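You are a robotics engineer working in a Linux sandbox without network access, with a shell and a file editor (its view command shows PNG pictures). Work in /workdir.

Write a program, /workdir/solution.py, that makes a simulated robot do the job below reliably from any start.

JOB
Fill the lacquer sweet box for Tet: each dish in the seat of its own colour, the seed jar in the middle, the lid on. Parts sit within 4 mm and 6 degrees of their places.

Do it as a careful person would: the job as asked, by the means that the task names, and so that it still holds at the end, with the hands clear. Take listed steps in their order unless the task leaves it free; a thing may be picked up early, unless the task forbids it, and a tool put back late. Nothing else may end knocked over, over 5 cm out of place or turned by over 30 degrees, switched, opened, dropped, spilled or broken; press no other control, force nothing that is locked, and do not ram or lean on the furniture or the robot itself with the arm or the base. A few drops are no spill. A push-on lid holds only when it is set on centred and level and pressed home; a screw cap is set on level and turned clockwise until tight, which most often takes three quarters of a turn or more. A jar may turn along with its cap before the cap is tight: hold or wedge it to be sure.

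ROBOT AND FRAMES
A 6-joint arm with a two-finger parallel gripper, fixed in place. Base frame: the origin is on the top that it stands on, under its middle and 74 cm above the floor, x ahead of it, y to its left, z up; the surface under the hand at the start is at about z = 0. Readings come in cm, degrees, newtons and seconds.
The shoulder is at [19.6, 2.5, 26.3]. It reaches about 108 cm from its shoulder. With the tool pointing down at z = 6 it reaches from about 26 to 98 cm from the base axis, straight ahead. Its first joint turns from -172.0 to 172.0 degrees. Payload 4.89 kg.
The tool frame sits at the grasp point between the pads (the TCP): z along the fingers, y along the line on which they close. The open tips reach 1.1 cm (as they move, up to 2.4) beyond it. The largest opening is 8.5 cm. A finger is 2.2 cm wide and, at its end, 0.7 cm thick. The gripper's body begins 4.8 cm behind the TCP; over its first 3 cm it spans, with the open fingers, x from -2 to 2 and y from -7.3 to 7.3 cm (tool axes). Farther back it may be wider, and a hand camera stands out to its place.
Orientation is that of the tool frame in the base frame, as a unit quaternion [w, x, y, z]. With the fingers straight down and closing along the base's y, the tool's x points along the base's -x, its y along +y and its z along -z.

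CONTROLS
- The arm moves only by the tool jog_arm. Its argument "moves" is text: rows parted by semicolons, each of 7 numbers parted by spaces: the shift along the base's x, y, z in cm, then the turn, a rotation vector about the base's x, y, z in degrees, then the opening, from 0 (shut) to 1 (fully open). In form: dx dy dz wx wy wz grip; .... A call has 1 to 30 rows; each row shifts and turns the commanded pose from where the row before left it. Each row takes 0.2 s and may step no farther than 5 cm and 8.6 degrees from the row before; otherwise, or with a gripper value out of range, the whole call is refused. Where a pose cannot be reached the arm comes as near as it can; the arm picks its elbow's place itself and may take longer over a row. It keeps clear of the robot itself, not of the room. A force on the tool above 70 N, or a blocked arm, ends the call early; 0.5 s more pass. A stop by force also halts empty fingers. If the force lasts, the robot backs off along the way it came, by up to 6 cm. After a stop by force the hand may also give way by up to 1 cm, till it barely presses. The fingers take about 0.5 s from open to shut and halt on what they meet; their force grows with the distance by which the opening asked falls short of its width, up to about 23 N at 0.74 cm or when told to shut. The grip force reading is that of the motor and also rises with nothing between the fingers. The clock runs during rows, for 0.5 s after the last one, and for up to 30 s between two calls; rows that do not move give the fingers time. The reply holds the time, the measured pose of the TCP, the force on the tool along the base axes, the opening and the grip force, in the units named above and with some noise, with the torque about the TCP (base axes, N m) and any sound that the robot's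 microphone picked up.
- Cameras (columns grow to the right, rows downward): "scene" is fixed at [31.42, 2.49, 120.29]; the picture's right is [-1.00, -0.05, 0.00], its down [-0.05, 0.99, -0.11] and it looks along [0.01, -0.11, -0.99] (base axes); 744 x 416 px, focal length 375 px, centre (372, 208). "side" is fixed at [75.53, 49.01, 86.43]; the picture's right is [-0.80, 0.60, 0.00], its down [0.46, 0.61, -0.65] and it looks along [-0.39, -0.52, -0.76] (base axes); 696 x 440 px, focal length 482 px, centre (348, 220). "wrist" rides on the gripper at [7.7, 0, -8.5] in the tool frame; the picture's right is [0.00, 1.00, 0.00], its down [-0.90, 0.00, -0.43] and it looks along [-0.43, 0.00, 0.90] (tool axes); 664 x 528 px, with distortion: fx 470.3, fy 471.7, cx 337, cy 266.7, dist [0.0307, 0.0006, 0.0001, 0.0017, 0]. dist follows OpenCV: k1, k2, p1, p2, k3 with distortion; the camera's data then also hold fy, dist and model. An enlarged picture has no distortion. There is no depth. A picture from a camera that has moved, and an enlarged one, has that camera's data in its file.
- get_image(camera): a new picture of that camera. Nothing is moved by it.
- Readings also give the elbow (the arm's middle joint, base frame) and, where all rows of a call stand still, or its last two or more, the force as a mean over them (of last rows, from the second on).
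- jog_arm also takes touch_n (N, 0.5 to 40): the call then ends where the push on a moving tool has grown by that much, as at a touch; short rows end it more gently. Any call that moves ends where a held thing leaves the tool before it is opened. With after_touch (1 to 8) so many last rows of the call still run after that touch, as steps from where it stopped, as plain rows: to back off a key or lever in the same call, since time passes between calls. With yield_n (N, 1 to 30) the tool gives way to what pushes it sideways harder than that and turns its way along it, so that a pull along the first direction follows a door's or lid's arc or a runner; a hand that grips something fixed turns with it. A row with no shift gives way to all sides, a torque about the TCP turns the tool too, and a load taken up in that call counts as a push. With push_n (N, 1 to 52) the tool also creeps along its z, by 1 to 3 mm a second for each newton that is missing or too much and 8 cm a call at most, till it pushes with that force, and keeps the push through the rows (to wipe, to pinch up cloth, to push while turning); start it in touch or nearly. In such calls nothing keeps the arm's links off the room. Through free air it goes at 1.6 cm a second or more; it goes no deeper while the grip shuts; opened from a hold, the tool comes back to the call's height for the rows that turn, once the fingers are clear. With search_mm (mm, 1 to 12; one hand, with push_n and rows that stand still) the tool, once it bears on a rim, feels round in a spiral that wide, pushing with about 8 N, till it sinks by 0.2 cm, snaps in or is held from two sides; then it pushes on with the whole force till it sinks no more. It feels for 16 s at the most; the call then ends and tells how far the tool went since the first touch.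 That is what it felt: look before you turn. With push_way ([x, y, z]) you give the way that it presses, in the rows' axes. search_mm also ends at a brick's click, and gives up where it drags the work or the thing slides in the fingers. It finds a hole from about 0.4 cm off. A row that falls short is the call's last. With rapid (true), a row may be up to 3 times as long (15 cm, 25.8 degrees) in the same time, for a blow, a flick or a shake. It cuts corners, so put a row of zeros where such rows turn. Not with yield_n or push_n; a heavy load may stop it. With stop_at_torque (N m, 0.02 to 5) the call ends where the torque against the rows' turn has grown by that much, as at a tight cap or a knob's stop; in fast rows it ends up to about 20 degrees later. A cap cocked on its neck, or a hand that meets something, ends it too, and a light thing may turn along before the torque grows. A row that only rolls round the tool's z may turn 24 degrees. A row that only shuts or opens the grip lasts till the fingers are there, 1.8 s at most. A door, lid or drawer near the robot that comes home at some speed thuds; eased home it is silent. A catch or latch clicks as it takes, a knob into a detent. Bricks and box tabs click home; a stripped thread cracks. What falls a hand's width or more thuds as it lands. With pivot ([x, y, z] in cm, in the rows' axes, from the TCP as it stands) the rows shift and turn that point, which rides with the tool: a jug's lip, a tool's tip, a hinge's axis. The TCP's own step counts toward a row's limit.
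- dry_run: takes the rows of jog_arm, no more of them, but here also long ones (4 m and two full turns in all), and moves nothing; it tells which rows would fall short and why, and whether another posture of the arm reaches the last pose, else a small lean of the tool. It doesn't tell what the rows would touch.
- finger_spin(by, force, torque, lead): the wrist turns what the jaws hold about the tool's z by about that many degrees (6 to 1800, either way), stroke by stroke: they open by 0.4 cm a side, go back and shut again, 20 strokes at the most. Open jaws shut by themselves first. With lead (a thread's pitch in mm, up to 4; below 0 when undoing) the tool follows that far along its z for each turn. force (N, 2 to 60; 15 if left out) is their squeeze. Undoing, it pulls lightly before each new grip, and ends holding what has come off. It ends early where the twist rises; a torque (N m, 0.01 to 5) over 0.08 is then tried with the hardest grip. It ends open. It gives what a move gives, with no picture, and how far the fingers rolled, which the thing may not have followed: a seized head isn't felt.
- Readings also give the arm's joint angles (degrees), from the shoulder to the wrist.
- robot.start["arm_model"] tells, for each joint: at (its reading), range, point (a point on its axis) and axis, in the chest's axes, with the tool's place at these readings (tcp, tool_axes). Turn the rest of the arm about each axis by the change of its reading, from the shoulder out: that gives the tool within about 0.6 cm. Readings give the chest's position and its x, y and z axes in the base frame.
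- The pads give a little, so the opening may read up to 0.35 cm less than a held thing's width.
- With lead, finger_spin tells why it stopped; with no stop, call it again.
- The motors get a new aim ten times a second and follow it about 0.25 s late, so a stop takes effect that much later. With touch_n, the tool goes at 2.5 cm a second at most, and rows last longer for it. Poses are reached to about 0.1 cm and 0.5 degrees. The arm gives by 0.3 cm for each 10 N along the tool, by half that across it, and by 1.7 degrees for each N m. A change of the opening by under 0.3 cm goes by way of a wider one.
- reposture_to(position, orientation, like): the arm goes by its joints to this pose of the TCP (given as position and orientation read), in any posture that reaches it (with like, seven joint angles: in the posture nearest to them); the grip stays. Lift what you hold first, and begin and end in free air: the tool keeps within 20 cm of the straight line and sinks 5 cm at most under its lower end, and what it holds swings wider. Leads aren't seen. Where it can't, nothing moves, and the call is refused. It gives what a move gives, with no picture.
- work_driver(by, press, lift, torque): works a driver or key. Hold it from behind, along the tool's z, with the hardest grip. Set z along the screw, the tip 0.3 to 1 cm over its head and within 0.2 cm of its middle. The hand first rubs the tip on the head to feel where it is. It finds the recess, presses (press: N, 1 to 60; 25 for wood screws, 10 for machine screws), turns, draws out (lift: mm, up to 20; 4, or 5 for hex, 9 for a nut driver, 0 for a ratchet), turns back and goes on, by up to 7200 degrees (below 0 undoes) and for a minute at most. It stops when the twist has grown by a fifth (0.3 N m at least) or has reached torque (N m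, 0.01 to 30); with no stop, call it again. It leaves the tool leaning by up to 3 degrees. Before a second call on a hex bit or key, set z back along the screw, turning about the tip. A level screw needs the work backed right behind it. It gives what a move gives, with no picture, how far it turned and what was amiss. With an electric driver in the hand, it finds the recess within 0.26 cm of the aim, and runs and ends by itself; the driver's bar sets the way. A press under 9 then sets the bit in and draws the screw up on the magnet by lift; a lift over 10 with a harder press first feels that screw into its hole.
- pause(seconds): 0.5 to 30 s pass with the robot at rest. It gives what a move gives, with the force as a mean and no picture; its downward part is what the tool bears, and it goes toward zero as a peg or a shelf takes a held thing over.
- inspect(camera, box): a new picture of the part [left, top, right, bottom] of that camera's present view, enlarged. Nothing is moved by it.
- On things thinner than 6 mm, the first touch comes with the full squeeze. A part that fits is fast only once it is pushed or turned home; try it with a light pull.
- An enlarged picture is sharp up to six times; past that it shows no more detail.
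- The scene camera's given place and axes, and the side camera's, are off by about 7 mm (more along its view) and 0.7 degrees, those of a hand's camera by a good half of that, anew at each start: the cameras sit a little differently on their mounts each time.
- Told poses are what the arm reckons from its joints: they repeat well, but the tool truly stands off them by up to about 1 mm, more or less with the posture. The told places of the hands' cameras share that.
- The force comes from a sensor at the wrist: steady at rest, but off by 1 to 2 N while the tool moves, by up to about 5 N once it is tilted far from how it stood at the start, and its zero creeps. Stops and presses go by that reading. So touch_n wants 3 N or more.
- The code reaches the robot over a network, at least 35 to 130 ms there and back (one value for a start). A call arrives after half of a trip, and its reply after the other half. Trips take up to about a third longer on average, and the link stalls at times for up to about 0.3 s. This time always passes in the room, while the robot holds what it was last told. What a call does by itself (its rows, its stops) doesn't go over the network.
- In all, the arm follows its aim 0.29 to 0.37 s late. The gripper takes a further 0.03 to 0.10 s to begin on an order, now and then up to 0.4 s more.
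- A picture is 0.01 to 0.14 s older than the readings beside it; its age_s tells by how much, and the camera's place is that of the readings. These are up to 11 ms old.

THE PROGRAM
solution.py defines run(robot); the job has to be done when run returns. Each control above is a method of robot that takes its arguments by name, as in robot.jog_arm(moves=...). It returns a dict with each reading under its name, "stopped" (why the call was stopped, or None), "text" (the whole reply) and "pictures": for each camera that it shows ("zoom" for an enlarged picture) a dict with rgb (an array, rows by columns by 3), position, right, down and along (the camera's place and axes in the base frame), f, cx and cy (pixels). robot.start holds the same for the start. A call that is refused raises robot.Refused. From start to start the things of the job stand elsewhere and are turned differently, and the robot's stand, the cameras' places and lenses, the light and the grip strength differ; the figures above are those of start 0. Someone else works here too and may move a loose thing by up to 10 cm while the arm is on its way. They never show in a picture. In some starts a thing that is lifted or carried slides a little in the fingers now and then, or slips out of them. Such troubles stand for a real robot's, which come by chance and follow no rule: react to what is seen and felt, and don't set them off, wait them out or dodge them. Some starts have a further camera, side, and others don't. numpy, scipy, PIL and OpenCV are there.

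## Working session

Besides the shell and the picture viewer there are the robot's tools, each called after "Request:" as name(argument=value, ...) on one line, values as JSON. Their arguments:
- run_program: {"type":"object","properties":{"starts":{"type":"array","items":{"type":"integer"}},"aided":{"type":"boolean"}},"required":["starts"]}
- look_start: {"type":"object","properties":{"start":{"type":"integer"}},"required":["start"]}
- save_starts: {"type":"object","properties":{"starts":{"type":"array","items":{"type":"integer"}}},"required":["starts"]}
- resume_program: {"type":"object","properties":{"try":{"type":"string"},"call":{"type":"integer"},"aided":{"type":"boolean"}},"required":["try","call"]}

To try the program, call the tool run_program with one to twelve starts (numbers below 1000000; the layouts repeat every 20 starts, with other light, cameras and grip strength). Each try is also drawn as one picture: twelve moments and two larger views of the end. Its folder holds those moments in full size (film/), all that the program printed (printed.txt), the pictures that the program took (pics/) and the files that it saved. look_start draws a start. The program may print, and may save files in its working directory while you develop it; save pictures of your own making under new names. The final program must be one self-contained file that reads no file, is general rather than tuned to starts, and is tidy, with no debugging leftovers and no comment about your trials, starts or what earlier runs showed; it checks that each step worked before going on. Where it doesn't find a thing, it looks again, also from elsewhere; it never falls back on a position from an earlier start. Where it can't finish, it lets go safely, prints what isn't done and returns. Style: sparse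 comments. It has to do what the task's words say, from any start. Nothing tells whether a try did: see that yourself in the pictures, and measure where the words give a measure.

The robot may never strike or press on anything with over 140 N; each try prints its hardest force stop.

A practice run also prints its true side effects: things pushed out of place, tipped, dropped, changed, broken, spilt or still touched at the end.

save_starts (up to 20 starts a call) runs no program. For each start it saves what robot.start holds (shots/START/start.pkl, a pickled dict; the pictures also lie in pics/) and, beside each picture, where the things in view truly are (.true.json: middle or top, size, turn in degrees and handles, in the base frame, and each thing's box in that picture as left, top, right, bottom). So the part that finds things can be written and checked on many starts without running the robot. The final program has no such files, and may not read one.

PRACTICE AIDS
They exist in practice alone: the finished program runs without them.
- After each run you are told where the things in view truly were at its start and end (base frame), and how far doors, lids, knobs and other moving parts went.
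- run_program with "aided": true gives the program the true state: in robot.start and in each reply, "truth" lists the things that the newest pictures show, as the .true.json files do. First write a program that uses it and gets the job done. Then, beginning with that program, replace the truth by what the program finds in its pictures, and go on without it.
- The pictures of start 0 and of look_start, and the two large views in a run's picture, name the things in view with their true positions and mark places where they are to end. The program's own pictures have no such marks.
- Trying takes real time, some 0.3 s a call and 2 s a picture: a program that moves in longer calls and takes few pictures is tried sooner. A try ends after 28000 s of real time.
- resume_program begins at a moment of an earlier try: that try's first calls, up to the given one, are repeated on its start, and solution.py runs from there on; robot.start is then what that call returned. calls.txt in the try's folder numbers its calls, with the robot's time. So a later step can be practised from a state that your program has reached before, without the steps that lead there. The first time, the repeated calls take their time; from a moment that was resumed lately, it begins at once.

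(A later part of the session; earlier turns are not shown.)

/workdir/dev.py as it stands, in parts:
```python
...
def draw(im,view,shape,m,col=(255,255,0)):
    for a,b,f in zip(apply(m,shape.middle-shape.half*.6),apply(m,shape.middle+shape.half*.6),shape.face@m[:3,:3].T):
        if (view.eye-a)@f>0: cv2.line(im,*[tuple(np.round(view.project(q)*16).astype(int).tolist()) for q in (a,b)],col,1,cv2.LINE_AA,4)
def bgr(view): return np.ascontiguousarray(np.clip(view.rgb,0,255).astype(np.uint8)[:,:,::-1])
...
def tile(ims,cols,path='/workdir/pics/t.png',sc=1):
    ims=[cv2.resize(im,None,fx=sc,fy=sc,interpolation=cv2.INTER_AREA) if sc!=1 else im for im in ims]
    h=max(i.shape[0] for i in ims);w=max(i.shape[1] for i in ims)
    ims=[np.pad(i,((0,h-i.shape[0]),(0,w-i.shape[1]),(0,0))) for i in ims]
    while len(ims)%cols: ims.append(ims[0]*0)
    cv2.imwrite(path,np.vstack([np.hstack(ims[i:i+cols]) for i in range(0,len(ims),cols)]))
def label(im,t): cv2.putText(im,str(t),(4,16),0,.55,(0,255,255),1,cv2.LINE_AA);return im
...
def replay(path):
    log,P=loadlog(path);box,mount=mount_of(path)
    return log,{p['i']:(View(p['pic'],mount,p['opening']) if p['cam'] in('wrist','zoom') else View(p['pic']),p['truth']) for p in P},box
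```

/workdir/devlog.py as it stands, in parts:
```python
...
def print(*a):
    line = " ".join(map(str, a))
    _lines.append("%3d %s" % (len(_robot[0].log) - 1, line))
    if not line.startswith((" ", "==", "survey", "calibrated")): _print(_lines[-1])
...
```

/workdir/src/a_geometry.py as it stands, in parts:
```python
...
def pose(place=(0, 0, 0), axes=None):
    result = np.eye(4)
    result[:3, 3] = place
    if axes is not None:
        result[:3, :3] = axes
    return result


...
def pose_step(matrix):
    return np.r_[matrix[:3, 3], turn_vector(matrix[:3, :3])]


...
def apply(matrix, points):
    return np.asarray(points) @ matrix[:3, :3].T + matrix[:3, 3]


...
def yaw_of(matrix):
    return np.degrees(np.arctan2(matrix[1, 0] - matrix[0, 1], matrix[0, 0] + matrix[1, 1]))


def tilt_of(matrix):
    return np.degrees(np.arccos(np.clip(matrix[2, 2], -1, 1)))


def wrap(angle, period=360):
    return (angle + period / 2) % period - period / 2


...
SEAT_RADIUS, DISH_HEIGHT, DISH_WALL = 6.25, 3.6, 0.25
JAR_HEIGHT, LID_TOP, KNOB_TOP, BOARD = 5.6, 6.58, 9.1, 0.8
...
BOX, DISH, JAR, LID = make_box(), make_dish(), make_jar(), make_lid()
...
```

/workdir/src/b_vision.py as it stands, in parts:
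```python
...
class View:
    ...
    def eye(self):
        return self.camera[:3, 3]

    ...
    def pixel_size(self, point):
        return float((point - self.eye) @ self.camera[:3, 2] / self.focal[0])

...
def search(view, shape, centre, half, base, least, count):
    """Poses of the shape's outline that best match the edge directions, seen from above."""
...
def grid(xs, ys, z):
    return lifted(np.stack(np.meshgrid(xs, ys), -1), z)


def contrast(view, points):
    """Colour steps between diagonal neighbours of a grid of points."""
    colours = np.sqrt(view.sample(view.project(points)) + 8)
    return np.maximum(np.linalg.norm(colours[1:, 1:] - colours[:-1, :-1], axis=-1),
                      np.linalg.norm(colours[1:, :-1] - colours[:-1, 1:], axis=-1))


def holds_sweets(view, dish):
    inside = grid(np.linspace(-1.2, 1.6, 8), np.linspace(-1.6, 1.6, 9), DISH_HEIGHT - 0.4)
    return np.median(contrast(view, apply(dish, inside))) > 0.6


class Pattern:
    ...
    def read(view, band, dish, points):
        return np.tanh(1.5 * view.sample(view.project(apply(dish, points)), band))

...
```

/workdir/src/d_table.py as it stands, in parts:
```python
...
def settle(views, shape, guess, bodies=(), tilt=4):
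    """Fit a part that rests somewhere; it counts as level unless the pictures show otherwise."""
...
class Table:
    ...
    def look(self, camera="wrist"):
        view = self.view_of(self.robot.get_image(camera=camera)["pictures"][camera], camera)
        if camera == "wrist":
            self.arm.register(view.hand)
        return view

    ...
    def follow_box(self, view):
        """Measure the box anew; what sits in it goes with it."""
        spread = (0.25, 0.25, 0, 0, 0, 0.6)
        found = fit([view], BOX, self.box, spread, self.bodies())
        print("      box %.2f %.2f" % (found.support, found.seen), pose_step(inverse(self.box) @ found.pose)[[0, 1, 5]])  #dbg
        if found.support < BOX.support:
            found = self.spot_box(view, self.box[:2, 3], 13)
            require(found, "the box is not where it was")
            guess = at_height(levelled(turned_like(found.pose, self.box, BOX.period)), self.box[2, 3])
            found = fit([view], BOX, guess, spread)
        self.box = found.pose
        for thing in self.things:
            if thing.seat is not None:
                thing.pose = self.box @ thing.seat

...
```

View /workdir/runs/012_start0/film.png

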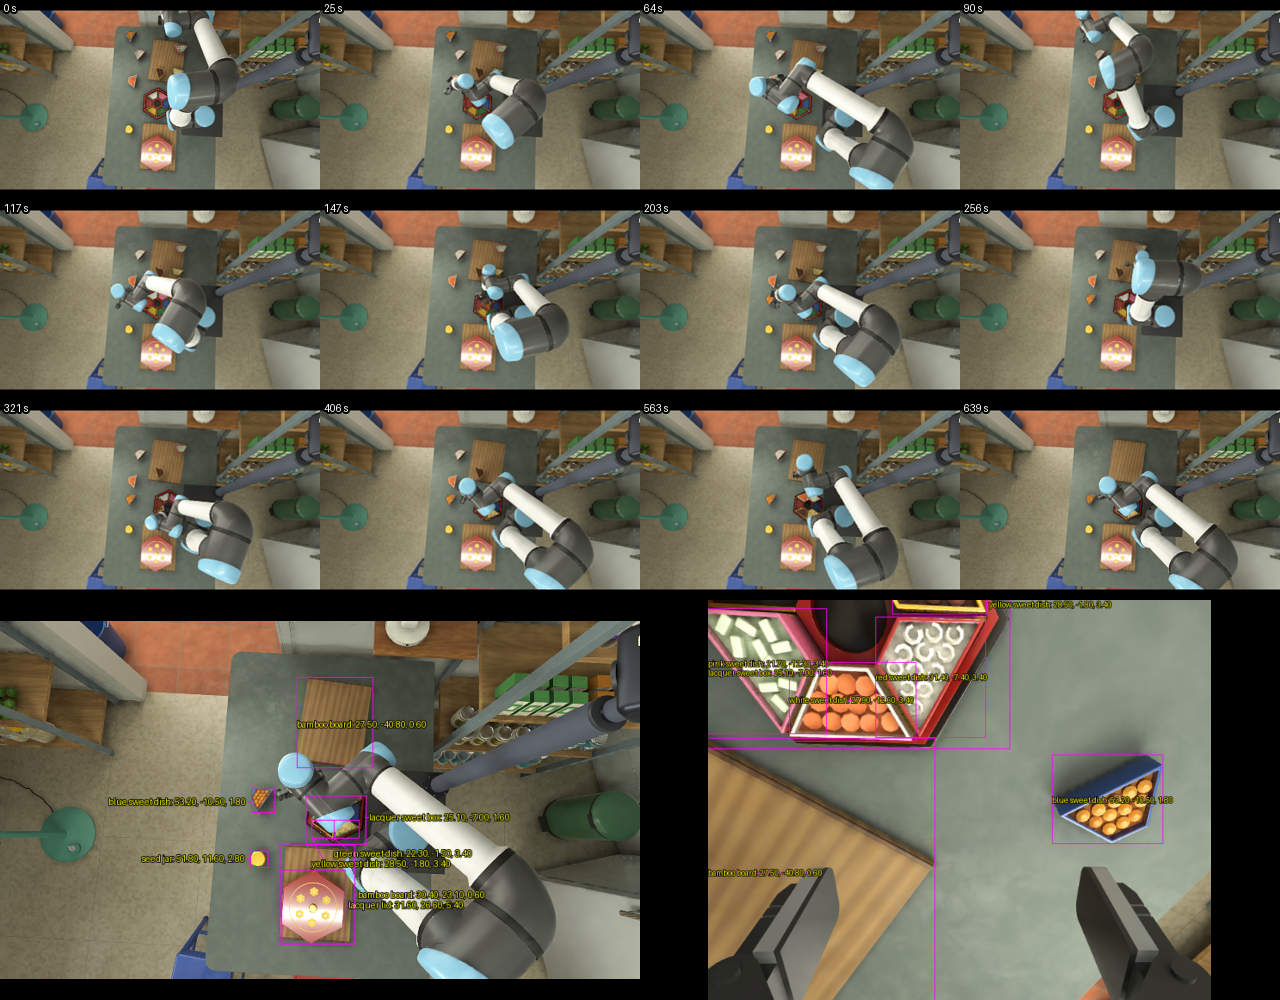

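```bash
cd /workdir && for s in 9 10; do echo ==== $s; grep -v '^ *[0-9]* *\(near\|closed\|\[\)' runs/012_start$s/trace.txt | sed 's/  */ /g' | cut -c1-100 | awk '!/held|down/ || /held 0.[0-6]/' | head -100; done
```

```text
==== 9
 15 calibrated 5 [28.38 17.15 -0. 0. 0. 44.86] [ 0.01 0.3 -0.43 -0.15 -0.01 -0.61] 0.35
 43 survey [('lid', [3.8, 41.6, 0.8]), ('jar', [39.0, 44.3, -0.1]), ('dish', [55.9, 19.2, -0.2]), ('
 45 == blue dish [-7.7 -6.7 -7.9 0. -4.9 -3.4] ('blue', array([ 0.19, -0.05, 0.05, -0.09]))
 46 move True (90, 39) cost 37 6.6
 50 measure blue dish 0.88 1.00 [-0.06 0.15 0.14 -0. -0. 0.03]
 58 box 0.36 0.28 [-0.03 0.03 0.03]
 61 box 0.41 0.27 [-0. 0.01 -0.16]
 66 measure blue dish 0.62 1.00 [-0. -0.01 0.24 -0. 0. 0.09]
 68 == green dish [ -9.9 -11.6 0. -9.2 -11.1 -9.4] ('gree', array([ 0.25, -0.1 , -0.07, 0.57]))
 69 move True (90, -18) cost 18 6.6
 72 measure green dish 0.91 1.00 [-0. 0.05 -0.1 0. -0. 0.05]
 79 box 0.52 0.34 [ 0.05 -0.01 0.05]
 82 box 0.51 0.28 [ 0.01 -0. -0. ]
 87 measure green dish 0.64 1.00 [ 0.04 -0.05 -0.2 0. 0. -0.71]
 89 == pink dish [-12.4 -23.5 -25. -22.7 0. -23.2] ('pink', array([ 0.3 , -0.32, -0.15, 0.4 ]))
 90 move True (90, 18) cost 20 6.6
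 93 measure pink dish 0.82 1.00 [-0.3 0.01 0.35 -0. 0. -0.03]
100 box 0.51 0.16 [-0.05 -0.02 0.34]
103 box 0.50 0.13 [ 0.05 0.02 -0.07]
108 measure pink dish 0.87 1.00 [ 0.03 -0.02 0.21 0. -0. 0.4 ]
110 == yellow dish [-17.7 0. -13.7 -21.6 -22.1 -20.8] ('yell', array([ 0.12, -0.1 , 0.11, -0.17]))
111 move True (-90, 0) cost 10 6.6
115 measure yellow dish 0.84 1.00 [ 0.03 -0.21 -0.24 0. 0. -0.22]
122 box 0.43 0.13 [ 0.02 -0.02 -0.18]
125 box 0.29 0.12 [ 0.06 0.04 -0.19]
125 the box is not where it was
134 box 0.49 0.59 [-0.04 -0.03 -0.03]
134 measure blue dish 0.57 1.00 [-0.07 -0.04 0.37 0. -0. -0.24]
134 measure green dish 0.43 1.00 [-0.04 -0.69 -0.32 -7.41 2.53 -2.1 ]
134 measure pink dish 0.76 1.00 [ 0.17 0.01 -0.07 0. -0. 1. ]
136 box 0.40 0.62 [0.02 0. 0.02]
136 measure green dish 0.40 1.00 [ 0.38 -0.73 -0.41 -7.68 -1.07 -4.24]
138 box 0.58 0.55 [-0.05 -0.04 -0. ]
138 measure green dish 0.54 1.00 [-0.04 -0.72 0.2 -6.39 0.82 -3.24]
138 not in its seat: green dish
140 box 0.51 0.62 [ 0.04 0.02 -0.02]
140 measure blue dish 0.57 1.00 [-0.07 -0.04 0.36 0. -0. -0.52]
140 measure pink dish 0.75 1.00 [ 0.17 0.01 -0.1 -0. -0. 1.04]
142 measure green dish 0.49 1.00 [-0.11 -0.08 0.01 -1.38 2.1 -0.22]
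142 == green dish [ -9.9 -11.6 0. -9.2 -11.1 -9.4] ('gree', array([ 0.37, 0.19, -0.04, -0.7 ]))
142 measure green dish 0.49 1.00 [-0.31 -0.6 -0.28 -6.43 6.46 -1.24]
143 move True (-90, 18) cost 27 6.6
146 measure green dish 0.36 1.00 [ 1.04 0.05 -0.52 7.97 -17.33 0.36]
146 the green dish is not where it was
148 box 0.52 0.59 [-0.02 0. 0.01]
148 measure blue dish 0.56 1.00 [-0.11 -0.05 0.47 0. -0. -0.32]
148 measure pink dish 0.70 1.00 [ 0.16 0.02 -0.08 -0. -0. 0.97]
150 measure green dish 0.48 1.00 [ 0. 0.14 -0.26 0.23 0.56 -0.26]
150 == green dish [ -9.9 -11.6 0. -9.2 -11.1 -9.4] ('gree', array([ 0.37, 0.31, 0.1 , -0.9 ]))
150 measure green dish 0.47 1.00 [-0.26 -0.59 -0.32 -5.95 5.5 -1.22]
151 move True (-90, 18) cost 25 6.6
154 measure green dish 0.35 1.00 [ 0.9 0.26 -0.13 10.35 -16.19 0.08]
154 the green dish is not where it was
156 box 0.54 0.61 [ 0.02 0.01 -0.03]
156 measure blue dish 0.56 1.00 [-0.1 -0.05 0.41 0. -0. -0.07]
156 measure pink dish 0.77 1.00 [ 0.18 0.02 -0.13 -0. -0. 0.76]
158 measure green dish 0.50 1.00 [-0.27 -0.26 -0.04 -4.96 5.38 -0.71]
158 == green dish [ -9.9 -11.6 0. -9.2 -11.1 -9.4] ('gree', array([ 0.32, 0.26, -0.04, -0.88]))
158 measure green dish 0.49 1.00 [-0.27 -0.61 -0.32 -6.37 5.96 -1.36]
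159 move True (-90, 18) cost 26 6.6
162 measure green dish 0.36 1.00 [ 0.98 0.27 -0.18 10.48 -17.68 0.33]
162 the green dish is not where it was
164 box 0.52 0.61 [-0.01 0.01 -0.01]
164 measure blue dish 0.56 1.00 [-0.07 -0.04 0.35 0. -0. -0.26]
164 measure pink dish 0.68 1.00 [ 0.15 0.02 -0.05 -0. -0. 1.27]
166 measure green dish 0.49 1.00 [-0.29 -0.15 -0.19 -4.33 5.94 -1. ]
166 == green dish [ -9.9 -11.6 0. -9.2 -11.1 -9.4] ('gree', array([ 0.41, 0.23, -0.04, -1. ]))
166 measure green dish 0.47 1.00 [-0.29 -0.55 -0.47 -5.85 5.06 -1.31]
167 move True (-90, 18) cost 23 6.6
170 measure green dish 0.35 1.00 [ 0.92 0.14 -0.33 9.23 -14.96 0.17]
170 the green dish is not where it was
172 box 0.53 0.61 [-0.01 0. 0. ]
172 measure blue dish 0.56 1.00 [-0.11 -0.05 0.44 0. -0. -0.52]
172 measure pink dish 0.71 1.00 [ 0.14 0.02 -0.04 -0. -0. 1.21]
174 measure green dish 0.49 1.00 [-0.31 -0.13 -0.19 -3.89 6.07 -0.64]
174 == green dish [ -9.9 -11.6 0. -9.2 -11.1 -9.4] ('gree', array([ 0.37, 0.21, -0.04, -0.73]))
174 measure green dish 0.48 1.00 [-0.31 -0.59 -0.42 -6.42 5.66 -1.33]
175 move True (-90, 18) cost 26 6.6
178 measure green dish 0.36 1.00 [ 1.04 0.21 -0.27 10.35 -17.42 0.35]
178 the green dish is not where it was
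180 box 0.53 0.61 [0. 0. 0.01]
180 measure blue dish 0.56 1.00 [-0.08 -0.04 0.36 0. -0. -0.2 ]
180 measure pink dish 0.70 1.00 [ 0.2 0.02 -0.19 -0. -0. 1.16]
182 measure green dish 0.51 1.00 [-0.39 -0.17 -0.1 -4.31 7.67 -0.76]
182 == green dish [ -9.9 -11.6 0. -9.2 -11.1 -9.4] ('gree', array([ 0.4 , 0.27, -0.02, -0.96]))
182 measure green dish 0.50 1.00 [-0.34 -0.6 -0.35 -6.41 6.41 -1.37]
183 move True (-90, 18) cost 27 6.6
186 measure green dish 0.36 1.00 [ 1.06 0.15 -0.33 9.15 -18.09 0.52]
186 the green dish is not where it was
188 box 0.53 0.61 [ 0.01 -0.01 -0. ]
188 measure blue dish 0.57 1.00 [-0.09 -0.04 0.42 -0. -0. -0.31]
188 measure pink dish 0.76 1.00 [ 0.19 0.02 -0.12 -0. -0. 0.97]
190 == yellow dish [-23.8 0. -18.4 -29.1 -29.8 -27.9] ('yell', array([ 0.17, -0.19, 0.08, 0.38]))
191 move True (-90, 10) cost 14 6.6
195 measure yellow dish 0.96 1.00 [ 0.09 -0.06 -0.05 2.66 -0.68 0.11]
202 box 0.49 0.14 [0.01 0.03 0.01]
205 box 0.48 0.11 [ 0.1 0.04 -0.25]
210 measure yellow dish 0.78 1.00 [ 0.01 -0.03 -0. 0. 0. 0.34]
212 == white dish [-6.1 -6. -6. -6. -6. 0. ] ('whit', array([ 0.21, -0.06, -0.01, 0.82]))
213 move True (-90, 0) cost 5 6.6
==== 10
 16 calibrated 5 [32.85 -3.13 -0.06 0. 0. -0.22] [-0.25 0.01 0.42 -0.24 0.27 0.04] 0.38
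 42 survey [('lid', [34.1, 31.8, 0.8]), ('jar', [49.0, 3.0, 0.1]), ('dish', [37.0, -29.8, 0.7]), ('d
 54 == blue dish [-10.2 -10.6 -8.9 0. -9.3 -8.1] ('blue', array([-0.09, -0.29, -0.09, -0.71]))
 56 bare [52.39 -8.98] [0.22 0.48 0.71 1.04]
 58 move False (90, -10) cost 34 6.6
 61 measure blue dish 0.85 1.00 [-0.07 -0.08 -0.01 0. -0. 0.34]
 74 == blue dish [-16.2 -16.7 -14.3 0. -14.7 -13.1] ('blue', array([ 0.09, -0.21, -0.19, -0.3 ]))
 75 move True (90, 46) cost 30 6.6
 78 measure blue dish 0.88 0.91 [ 0.23 0.04 0.26 -0. 0. 0.35]
 85 box 0.48 0.23 [-0.03 -0.07 0.18]
 88 box 0.59 0.23 [-0. 0.01 -0.12]
 93 measure blue dish 0.85 1.00 [-0. 0.05 0.23 -0. 0. -0.46]
 95 == green dish [-14.5 -17.3 0. -12.7 -16.1 -13.8] ('gree', array([-0.16, -0.06, -0.04, -0.64]))
 96 move True (-90, 10) cost 45 6.6
 99 measure green dish 0.90 1.00 [-0.07 0.3 0.06 -0. 0. 0.09]
106 box 0.36 0.25 [-0.01 0.07 -0.36]
109 box 0.27 0.12 [ 0.01 -0.01 0.07]
109 the box is not where it was
118 box 0.62 0.86 [ 0.04 -0.01 0.29]
118 measure blue dish 0.68 1.00 [ 0.01 0.06 0.18 -0. -0. -0.62]
120 == green dish [-19. -22.6 0. -16.6 -21.1 -17.8] ('gree', array([-0.24, 0.06, -0.02, 0.03]))
121 move True (90, -10) cost 45 6.6
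124 measure green dish 0.80 1.00 [-0.17 0.13 -0.06 -0. 0. 0.1 ]
126 the fingers met something at the green dish
129 box 0.64 0.87 [-0. -0.01 -0.01]
129 measure blue dish 0.68 1.00 [ 0.01 0.06 0.17 -0. -0. -0.51]
131 == green dish [-14.4 -17.1 0. -12.6 -16. -13.6] ('gree', array([-0.17, -0.16, 0.02, -0.86]))
133 bare [52.39 -9. ] [0.21 0.49 0.71 0.95]
135 move False (90, 0) cost 35 6.6
138 measure green dish 0.82 1.00 [ 0.01 0.01 -0.11 -0. 0. 0.38]
151 == green dish [-17. -20. 0. -14.6 -18.7 -14.8] ('gree', array([-0.55, -0.07, 0.51, -0.04]))
152 move True (90, -18) cost 18 6.6
155 measure green dish 0.87 1.00 [-0.15 0.51 -0.58 -0. -0. -0.58]
162 box 0.61 0.32 [-0.01 -0.04 -0.01]
165 box 0.57 0.22 [0.02 0. 0.01]
169 box 0.59 0.23 [ 0.02 0.02 -0. ]
173 box 0.56 0.22 [-0.01 -0.02 0.03]
177 box 0.61 0.22 [-0.02 -0.02 -0.04]
181 box 0.54 0.23 [ 0. 0.01 -0.01]
185 box 0.57 0.22 [0.01 0.02 0. ]
189 box 0.58 0.23 [-0. -0.03 -0.02]
193 box 0.57 0.23 [0.01 0.01 0.07]
198 measure green dish 0.54 1.00 [-0.12 -0.32 -0.05 -2.44 4.48 0.28]
198 the green dish does not sit properly
200 box 0.58 0.71 [-0.04 0.06 -0. ]
200 measure blue dish 0.68 1.00 [-0.02 0.05 0.27 0. -0. -0.58]
206 measure green dish 0.44 1.00 [-0.02 0.17 -0.32 -0.13 1.4 -0.14]
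206 == green dish [-17. -20. 0. -14.6 -18.7 -14.8] ('gree', array([ 0.06, -0.12, -0.06, 0.06]))
211 == green dish [-1.8 -0.1 -2.3 -3.4 -2.8 -0.4] ('yell', array([ -3.73, -4.37, -0.07, 128.8 ]))
212 move True (90, -10) cost 26 6.6
215 measure green dish 0.51 0.85 [ 0.21 -0.22 -0.35 -0. 0. -0.22]
215 the green dish is not where it was
217 box 0.57 0.87 [ 0.01 -0.01 0.09]
217 measure blue dish 0.68 1.00 [-0.03 0.05 0.27 0. -0. -0.73]
226 == green dish [-2.5 -0.1 -3.2 -4.8 -4. -0.6] ('yell', array([ -2.77, -5.46, -0.81, 127.28]))
227 move True (90, -10) cost 22 6.6
230 measure green dish 0.41 1.00 [ 1.44 -0.14 0.84 1.77 -9.03 1.52]
230 the green dish is not where it was
232 box 0.56 0.87 [ 0. -0.01 -0.01]
232 measure blue dish 0.69 1.00 [-0. 0.05 0.2 0. -0. -0.7 ]
241 == green dish [-3.3 -0.1 -4.2 -6.3 -5.1 -0.8] ('yell', array([ -2.63, -5.41, -0.67, 126.86]))
242 move True (90, -10) cost 22 6.6
245 measure green dish 0.05 0.73 [ 0.38 -0.66 -1.07 2.53 -9.25 -2.66]
245 the green dish is not where it was
247 box 0.59 0.87 [-0. 0.01 0.01]
247 measure blue dish 0.68 1.00 [ 0. 0.05 0.19 -0. -0. -0.62]
249 == green dish [-3.9 -0.1 -5.1 -7.6 -6.2 -0.9] ('yell', array([ -3.04, -5.29, -0.79, 128.8 ]))
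250 move True (90, -10) cost 18 6.6
253 measure green dish 0.38 1.00 [ 0.85 -0.13 0.26 0. 0. -0.15]
253 the green dish is not where it was
255 box 0.61 0.87 [ 0.01 -0. 0.05]
255 measure blue dish 0.69 1.00 [-0.01 0.05 0.17 -0. -0. -0.71]
257 == green dish [-4.7 -0.1 -6. -9. -7.4 -1.1] ('yell', array([ -3.27, -5.11, -1.16, 126.59]))
258 move True (90, -10) cost 23 6.6
261 measure green dish 0.43 0.97 [ 1.17 -0.24 0.27 2.84 -8.32 2.09]
261 the green dish is not where it was
263 box 0.58 0.87 [ 0.01 -0. 0. ]
263 measure blue dish 0.68 1.00 [-0.01 0.05 0.2 -0. -0. -0.69]
268 == green dish [-5.2 -0.2 -6.5 -9.8 -8. -1.1] ('yell', array([ -3.68, -4.39, -0.11, 128.8 ]))
269 move True (90, -10) cost 25 6.6
272 measure green dish 0.50 0.88 [ 0.18 -0.07 -0.11 -0. 0. -0.03]
272 the green dish is not where it was
274 box 0.58 0.87 [-0.02 0.02 -0.06]
274 measure blue dish 0.68 1.00 [-0. 0.06 0.19 -0. -0. -0.59]
276 == pink dish [ -58.1 -87.7 -100.4 -87. 0. -87. ] ('pink', array([-0.31, -0.4 , -0.26, -0.62]))
277 move True (-90, -10) cost 33 6.6
280 measure pink dish 0.96 1.00 [ 0.2 0.18 0.19 0. -0. 0.31]
287 box 0.48 0.34 [ 0.03 -0.08 -0.05]
290 box 0.47 0.26 [-0.01 0. 0.02]
295 measure pink dish 0.79 1.00 [-0.04 -0.02 -0.18 -0. -0. 0.16]
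297 == yellow dish [-77.6 0. -59.2 -95.8 -97.4 -90.5] ('yell', array([-0.28, -0.33, -0.11, 0.04]))
300 == white dish [-8. -7.9 -8. -8. -7.9 0. ] ('whit', array([-0.09, -0.26, -0.12, 0.17]))
301 move True (-90, 0) cost 3 6.6
304 measure white dish 0.95 1.00 [-0.03 0.05 0.05 0. 0. -0.04]
311 box 0.49 0.33 [ 0.01 0.03 -0.01]
314 box 0.54 0.25 [ 0.04 -0.03 0.04]
319 measure white dish 0.89 1.00 [-0.03 -0.04 -0.06 -0. 0. 0.09]
321 == yellow dish [ -89.2 0. -68.2 -109.8 -111.9 -104.1] ('yell', array([-0.26, -0.31, -0.12, 0.09]
323 == red dish [ 0. -112.3 -103.1 -123.7 -78.7 -117.3] ('red ', array([-0.16, -0.21, -0.06, 0.01]))
324 move True (90, 0) cost 9 6.6
```

```bash
cd /workdir && ls runs; cat > moved.py <<'E'
import pickle,sys,glob,numpy as np
for path in sys.argv[1:]:
    log=pickle.load(open(path+'/log.pkl','rb'));T={};W={}
    op=8.5;pos=None;lastheld=-99
    for i,(n,kw,r) in enumerate(log):
        op=r.get('opening',op);pos=r.get('position',pos)
        for t in r.get('truth',[]):
            c=np.array(t['centre']);k=t['name']+('' if 'board' not in t['name'] else str(c[1]>0))
            if 'board' in k: continue
            if k in T:
                d=np.linalg.norm(c[:2]-T[k][0][:2]);near=any(np.hypot(*(np.array(x[2]['position'][:2])-T[k][0][:2]))<4 and x[2]['opening']<5.6 for x in log[max(W[k]-1,0):i+1] if 'position' in x[2])
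                if d>0.3 and not near: print(path,W[k],i,k,T[k][0],c,round(d,1),round(t['yaw']-T[k][1]))
            T[k]=(c,t['yaw']);W[k]=i
E
python3 moved.py runs/011* runs/012*
```

```text
002_start0
003_start0
004_start19
005_start0
006_start0
007_start0
008_start1
008_start14
008_start15
008_start17
008_start24
008_start5
008_start7
008_start9
009_start15
010_start0
010_start10
010_start13
010_start16
010_start18
010_start21
010_start3
010_start4
010_start8
010_start9
011_start0
011_start10
011_start2
012_start0
012_start10
012_start2
012_start3
012_start4
012_start9Traceback (most recent call last):
  File "/workdir/moved.py", line 3, in <module>
    log=pickle.load(open(path+'/log.pkl','rb'));T={};W={}
                    ~~~~^^^^^^^^^^^^^^^^^^^^^^
FileNotFoundError: [Errno 2] No such file or directory: 'runs/011_start2/log.pkl'
```

```bash
cd /workdir && python3 moved.py runs/012*; sed -n '/151 ==/,/206 ==/p' runs/012_start10/trace.txt | sed 's/  */ /g' | cut -c1-120; cat > t16.py <<'E'
from dev import *
ims=[]
for path,calls in (('012_start10',(159,162,165,198)),('012_start3',(202,205,208,233))):
    log,V,box=replay(path)
    for c in calls:
        v,T=V[c];im=bgr(v)
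        ims.append(label(im,f'{path} {c}'))
tile(ims,4,sc=0.72)
E
python3 t16.py
```

```text
runs/012_start0 62 63 lacquer sweet box [33.  -8.   1.6] [25.1 -7.   1.6] 8.0 -3
runs/012_start10 124 125 green sweet dish [ 46.3 -46.5   1.8] [ 53.4 -47.4   1.8] 7.2 1
151 == green dish [-17. -20. 0. -14.6 -18.7 -14.8] ('gree', array([-0.55, -0.07, 0.51, -0.04]))
152 move True (90, -18) cost 18 6.6
155 measure green dish 0.87 1.00 [-0.15 0.51 -0.58 -0. -0. -0.58]
155 near ('gree', array([-0.02, -0.2 , -0.08, -0.6 ]))
159 closed 0.93 [-0.01 -0.23 -0. -0. 0. -0.02] -0.014787854025162991
162 held 0.70 [ 0.02 -0.15 0.04 0.18 -0.81 -0.34] 5.31
162 box 0.61 0.32 [-0.01 -0.04 -0.01]
165 held 0.70 [ 0.02 -0.03 0.01 -0.17 -0.49 -0.1 ] 5.31
165 box 0.57 0.22 [0.02 0. 0.01]
167 [167] t=331.9 [30.03, 2.48, 6.38] [-0.4, 0.4, -1.2] 5.31 stopped in row 13: the force on th
167 down [-0.04 -0.04 0.62 -0.01 0.25 -0.23] [-0.4 0.4 -1.2]
169 held 0.70 [ 0. 0.01 -0.01 -0.01 -0.09 -0.13] 5.31
169 box 0.59 0.23 [ 0.02 0.02 -0. ]
171 [171] t=338.8 [30.02, 2.53, 6.37] [0.5, 0.7, -0.9] 5.31 stopped in row 13: the force on th
171 down [ 0.03 -0.03 0.59 0.07 -0.02 -0.12] [ 0.5 0.7 -0.9]
173 held 0.70 [-0. -0. 0. 0.01 0.03 0. ] 5.31
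173 box 0.56 0.22 [-0.01 -0.02 0.03]
175 [175] t=345.4 [29.88, 2.43, 6.6] [0.4, 0.4, 0.1] 5.31 stopped in row 12: the force on th
175 down [ 0.01 0. 0.8 0.07 -0. -0.04] [0.4 0.4 0.1]
177 held 0.70 [-0. -0. 0. -0.01 0.01 0.04] 5.31
177 box 0.61 0.22 [-0.02 -0.02 -0.04]
179 [179] t=352.3 [30.13, 2.54, 6.27] [-0.3, -0.3, -1.0] 5.31 stopped in row 13: the force on th
179 down [-0.03 -0.02 0.51 -0.31 -0.01 0.02] [-0.3 -0.3 -1. ]
181 held 0.70 [ 0. 0.01 -0. 0.02 -0. -0.04] 5.31
181 box 0.54 0.23 [ 0. 0.01 -0.01]
183 [183] t=359.4 [29.95, 2.59, 6.26] [-0.3, 0.0, -1.2] 5.31 stopped in row 14: the force on th
183 down [-0.02 0.01 0.47 0.25 -0.12 -0.26] [-0.3 0. -1.2]
185 held 0.70 [ 0. 0.02 -0.01 0.06 -0.1 0.01] 5.31
185 box 0.57 0.22 [0.01 0.02 0. ]
187 [187] t=366.0 [30.04, 2.43, 6.55] [-0.1, 0.0, -1.2] 5.31 stopped in row 12: the force on th
187 down [ 0.04 -0.02 0.78 -0.35 0.24 0.3 ] [-0.1 0. -1.2]
189 held 0.70 [-0.01 -0.01 0. -0.06 0.16 -0.07] 5.31
189 box 0.58 0.23 [-0. -0.03 -0.02]
191 [191] t=372.8 [29.79, 2.49, 6.56] [0.6, 0.2, -1.4] 5.31 stopped in row 12: the force on th
191 down [ 0.02 -0.12 0.78 0.15 -0.03 -0.3 ] [ 0.6 0.2 -1.4]
193 held 0.70 [-0. -0.02 0.01 -0.02 -0. 0.02] 5.31
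193 box 0.57 0.23 [0.01 0.01 0.07]
195 [195] t=380.3 [30.22, 2.73, 5.88] [0.5, 0.3, 0.2] 5.31 stopped in row 15: the force on th
195 down [ 0. -0.03 0.08 -0.11 -0.14 0.01] [0.5 0.3 0.2]
198 measure green dish 0.54 1.00 [-0.12 -0.32 -0.05 -2.44 4.48 0.28]
198 the green dish does not sit properly
200 box 0.58 0.71 [-0.04 0.06 -0. ]
200 measure blue dish 0.68 1.00 [-0.02 0.05 0.27 0. -0. -0.58]
206 measure green dish 0.44 1.00 [-0.02 0.17 -0.32 -0.13 1.4 -0.14]
206 == green dish [-17. -20. 0. -14.6 -18.7 -14.8] ('gree', array([ 0.06, -0.12, -0.06, 0.06]))Traceback (most recent call last):
  File "/workdir/moved.py", line 13, in <module>
    T[k]=(c,t['yaw']);W[k]=i
            ~^^^^^^^
KeyError: 'yaw'
```

View /workdir/pics/t.png

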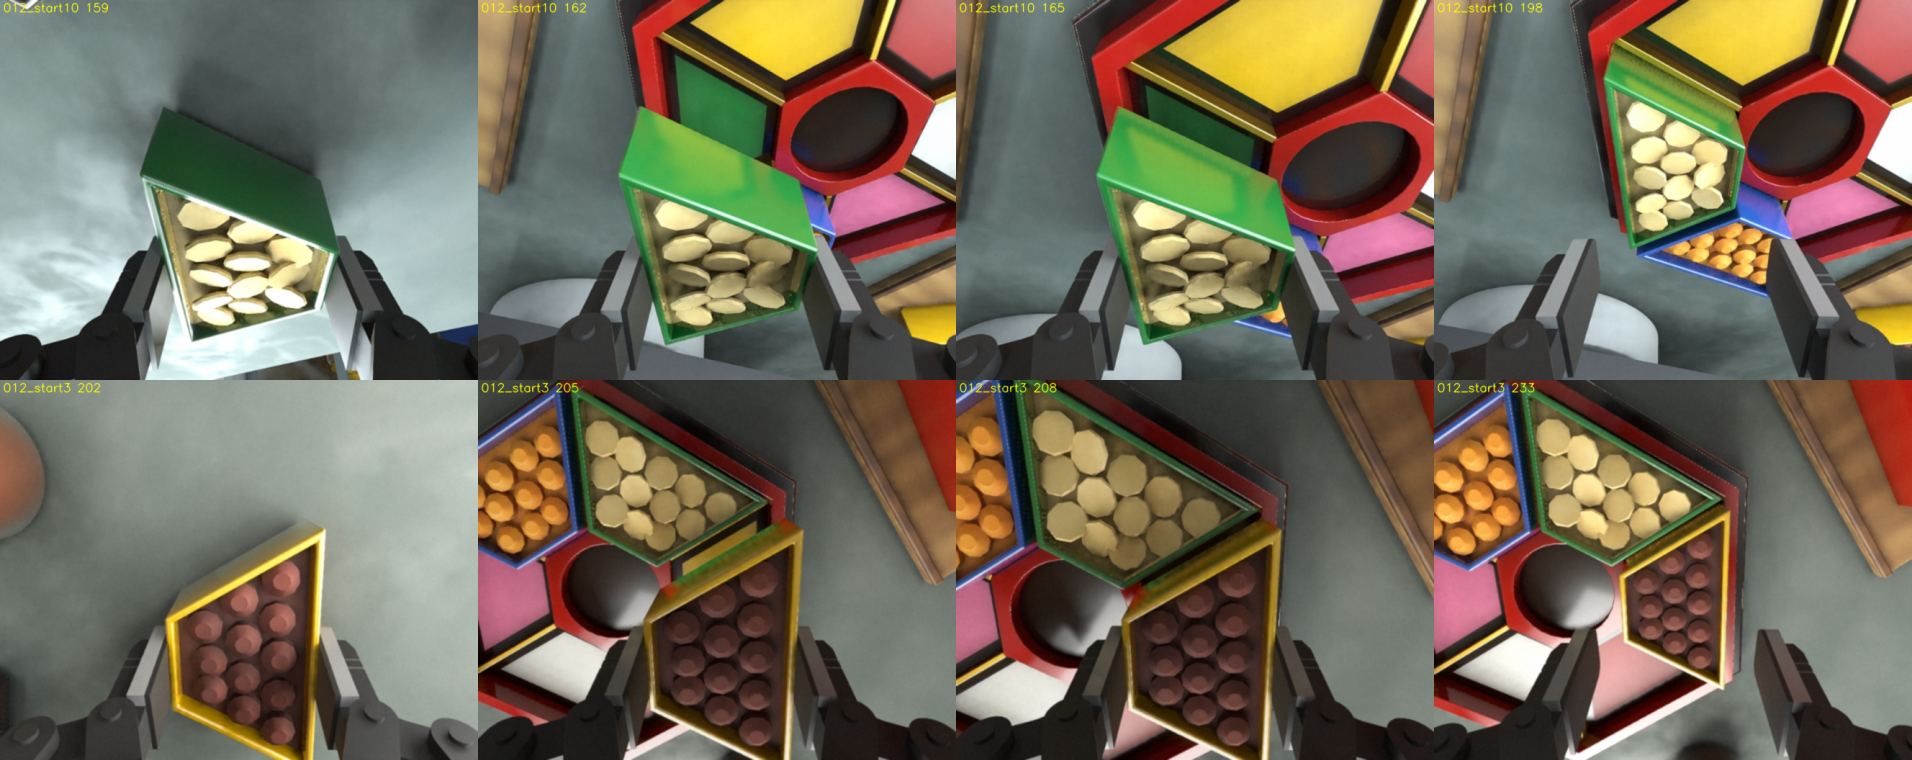

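```bash
cd /workdir && cat > t17.py <<'E'
exec(open('dev.py').read().replace('[a-c]','[a-d]'))
ims=[]
for path,calls in (('012_start10',(211,226,257)),('012_start4',(105,132,48))):
    log,V,box=replay(path)
    for c in calls:
        v,T=V[c];im=bgr(v)
        centre=apply(v.camera,(0,0,22))[:2]
        for score,g in search(v,DISH,centre,16,BOARD/2,0.5,9):
            hs=holds_sweets(v,g);f=settle([v],DISH,g)
            inside = grid(np.linspace(-1.2, 1.6, 8), np.linspace(-1.6, 1.6, 9), DISH_HEIGHT - 0.4)
            print(path,c,'%.2f'%score,hs,'%.2f %.2f'%(f.support,f.seen),pose_step(f.pose),np.percentile(contrast(v,apply(f.pose,inside)),[25,50]))
            if hs and f.support>.45: draw(im,v,DISH,f.pose)
        ims.append(label(im,f'{path} {c}'))
tile(ims,3,sc=0.8)
E
python3 t17.py
```

```text
012_start10 211 0.84 True 0.91 1.00 [ 16.46 -42.11   0.54   0.     0.     8.64] [3.68 6.26]
012_start10 226 0.88 True 0.96 1.00 [ 21.95 -27.47   0.71   0.    -0.    42.  ] [1.48 3.02]
012_start10 226 0.54 True 0.65 1.00 [ 18.29 -39.73   0.25  -0.    -0.   128.49] [1.37 2.36]
012_start10 226 0.53 True 0.48 1.00 [ 19.8  -32.71   0.41   0.    -0.   170.8 ] [0.37 0.62]
012_start10 257 0.88 True 0.95 1.00 [ 22.01 -27.47   0.75  -0.    -0.    42.06] [2.08 3.77]
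012_start10 257 0.81 True 0.79 1.00 [  28.74  -41.66    0.41    0.      0.   -124.82] [3.1  4.03]
012_start10 257 0.78 True 0.89 1.00 [ 16.41 -41.86   0.55  -0.     0.     8.64] [3.25 5.45]
012_start10 257 0.56 True 0.44 1.00 [ 26.06 -39.46  -0.42   0.    -0.    -5.16] [0.53 0.85]
012_start10 257 0.52 True 0.63 1.00 [ 19.21 -32.26  -0.36 -12.24  -3.97 168.15] [0.31 0.66]
012_start4 105 0.86 True 0.96 1.00 [ 50.64 -32.4    0.03   0.     0.   -94.21] [3.67 4.71]
012_start4 105 0.85 True 0.95 1.00 [ 49.25 -41.86   0.53  -0.    -0.    12.18] [2.29 3.5 ]
012_start4 105 0.76 True 0.92 0.94 [ 34.25 -39.65   0.7   -0.     0.    99.39] [4.92 6.66]
012_start4 105 0.51 True 0.75 1.00 [ 47.59 -36.34   0.38   6.15  10.14 -42.32] [0.52 0.7 ]
012_start4 132 0.86 True 0.96 1.00 [ 50.64 -32.39   0.02  -0.     0.   -94.24] [3.61 4.86]
012_start4 132 0.86 True 0.92 1.00 [ 49.27 -41.88   0.51  -0.    -0.    12.29] [2.24 3.61]
012_start4 132 0.76 True 0.92 0.94 [ 34.25 -39.67   0.67   0.     0.    99.41] [4.74 6.91]
012_start4 132 0.51 True 0.76 1.00 [ 47.59 -36.35   0.34   6.29   9.8  -42.23] [0.53 0.74]
012_start4 48 0.86 True 0.96 1.00 [ 50.65 -32.35   0.07   0.     0.   -94.29] [3.56 4.93]
012_start4 48 0.83 True 0.96 1.00 [ 49.18 -42.12   0.24   0.     0.    11.75] [1.92 2.62]
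012_start4 48 0.52 True 0.59 1.00 [ 47.64 -36.35   0.39   6.46   6.77 -38.55] [0.46 0.69]
```

View /workdir/pics/t.png

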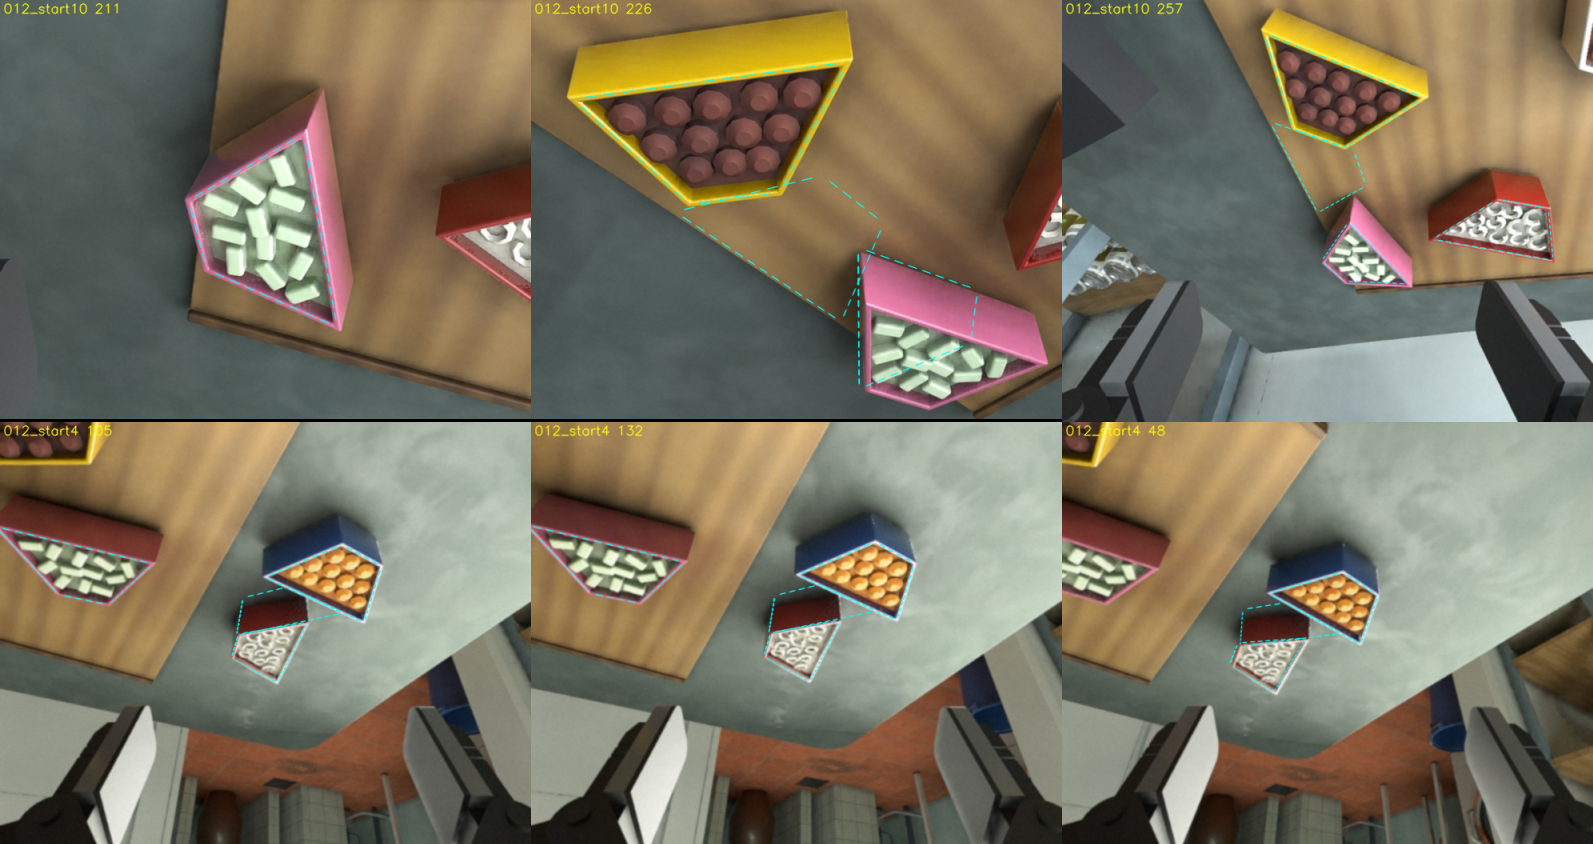

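```bash
cd /workdir && sed -i "s/\[a-c\]_/[a-d]_/" dev.py && sed -i "s/round(t\['yaw'\]-T\[k\]\[1\])/round(t.get('yaw',0)-T[k][1])/; s/(c,t\['yaw'\])/(c,t.get('yaw',0))/" moved.py && python3 moved.py runs/012*; ls runs/010_start0; cat > t18.py <<'E'
from dev import *
import os
rows=[]
for path in sys.argv[2:]:
    path=os.path.basename(path)
    try: log,V,box=replay(path)
    except Exception as e: print(path,e);continue
    for c,(v,T) in V.items():
        if log[c][0]!='get_image' or v.hand is None or c<17: continue
        op=[l[2]['opening'] for l in log[:c+1] if 'opening' in l[2]][-1]
        if op<8: continue
        ray=v.camera[:3,:3]@np.array([0,-0.1,1]);centre=(v.eye+ray*(3-v.eye[2])/ray[2])[:2]
        bx=[t for n,t in T.items() if 'sweet box' in n][0];bx=np.array(bx['centre'][:2])
        if np.linalg.norm(centre-bx)<10: continue
        D={n:t for n,t in T.items() if 'dish' in n and 'yaw' in t}
        lid=[np.array(t['centre'][:2]) for n,t in T.items() if 'lid' in n]
        half=30 if v.eye[2]>33 else 16
        for score,g in search(v,DISH,centre,half,BOARD/2,0.45,9):
            if any(np.linalg.norm(g[:2,3]-o)<12 for o in [bx,*lid]): continue
            f=settle([v],DISH,g)
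            n,t=min(D.items(),key=lambda kv:np.linalg.norm(g[:2,3]-kv[1]['centre'][:2]))
            d=np.linalg.norm(g[:2,3]-t['centre'][:2]);dy=abs(wrap(yaw_of(g)+90-t['yaw']))
            inside = grid(np.linspace(-1.2, 1.6, 8), np.linspace(-1.6, 1.6, 9), DISH_HEIGHT - 0.4)
            rows.append(dict(path=path,c=c,n=n[:3],true=d<2 and dy<12,d=d,score=score,sup=f.support,seen=f.seen,tilt=tilt_of(f.pose),z=f.pose[2,3],g=g,pose=f.pose,px=v.pixel_size(g[:3,3]),con=np.percentile(contrast(v,apply(g,inside)),[10,25,50]),t=t))
    print(path,len(rows),flush=True)
pickle.dump(rows,open(sys.argv[1],'wb'))
E
(OMP_NUM_THREADS=1 python3 t18.py /tmp/a.pkl runs/012* &  OMP_NUM_THREADS=1 python3 t18.py /tmp/b.pkl runs/010*; wait)
```

```text
runs/012_start0 62 63 lacquer sweet box [33.  -8.   1.6] [25.1 -7.   1.6] 8.0 -3
runs/012_start10 124 125 green sweet dish [ 46.3 -46.5   1.8] [ 53.4 -47.4   1.8] 7.2 1
calls.txt
film
film.png
log.pkl
pics
printed.txt
solution.py
010_start0 [Errno 2] No such file or directory: '/workdir/runs/010_start0/trace.txt'
010_start10 [Errno 2] No such file or directory: '/workdir/runs/010_start10/trace.txt'
010_start13 [Errno 2] No such file or directory: '/workdir/runs/010_start13/trace.txt'
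010_start16 [Errno 2] No such file or directory: '/workdir/runs/010_start16/trace.txt'
010_start18 [Errno 2] No such file or directory: '/workdir/runs/010_start18/trace.txt'
010_start21 [Errno 2] No such file or directory: '/workdir/runs/010_start21/trace.txt'
010_start3 [Errno 2] No such file or directory: '/workdir/runs/010_start3/trace.txt'
010_start4 [Errno 2] No such file or directory: '/workdir/runs/010_start4/trace.txt'
010_start8 [Errno 2] No such file or directory: '/workdir/runs/010_start8/trace.txt'
010_start9 [Errno 2] No such file or directory: '/workdir/runs/010_start9/trace.txt'
012_start0 174
012_start10 360
012_start2 430
012_start3 611
012_start4 753
012_start9 813
```

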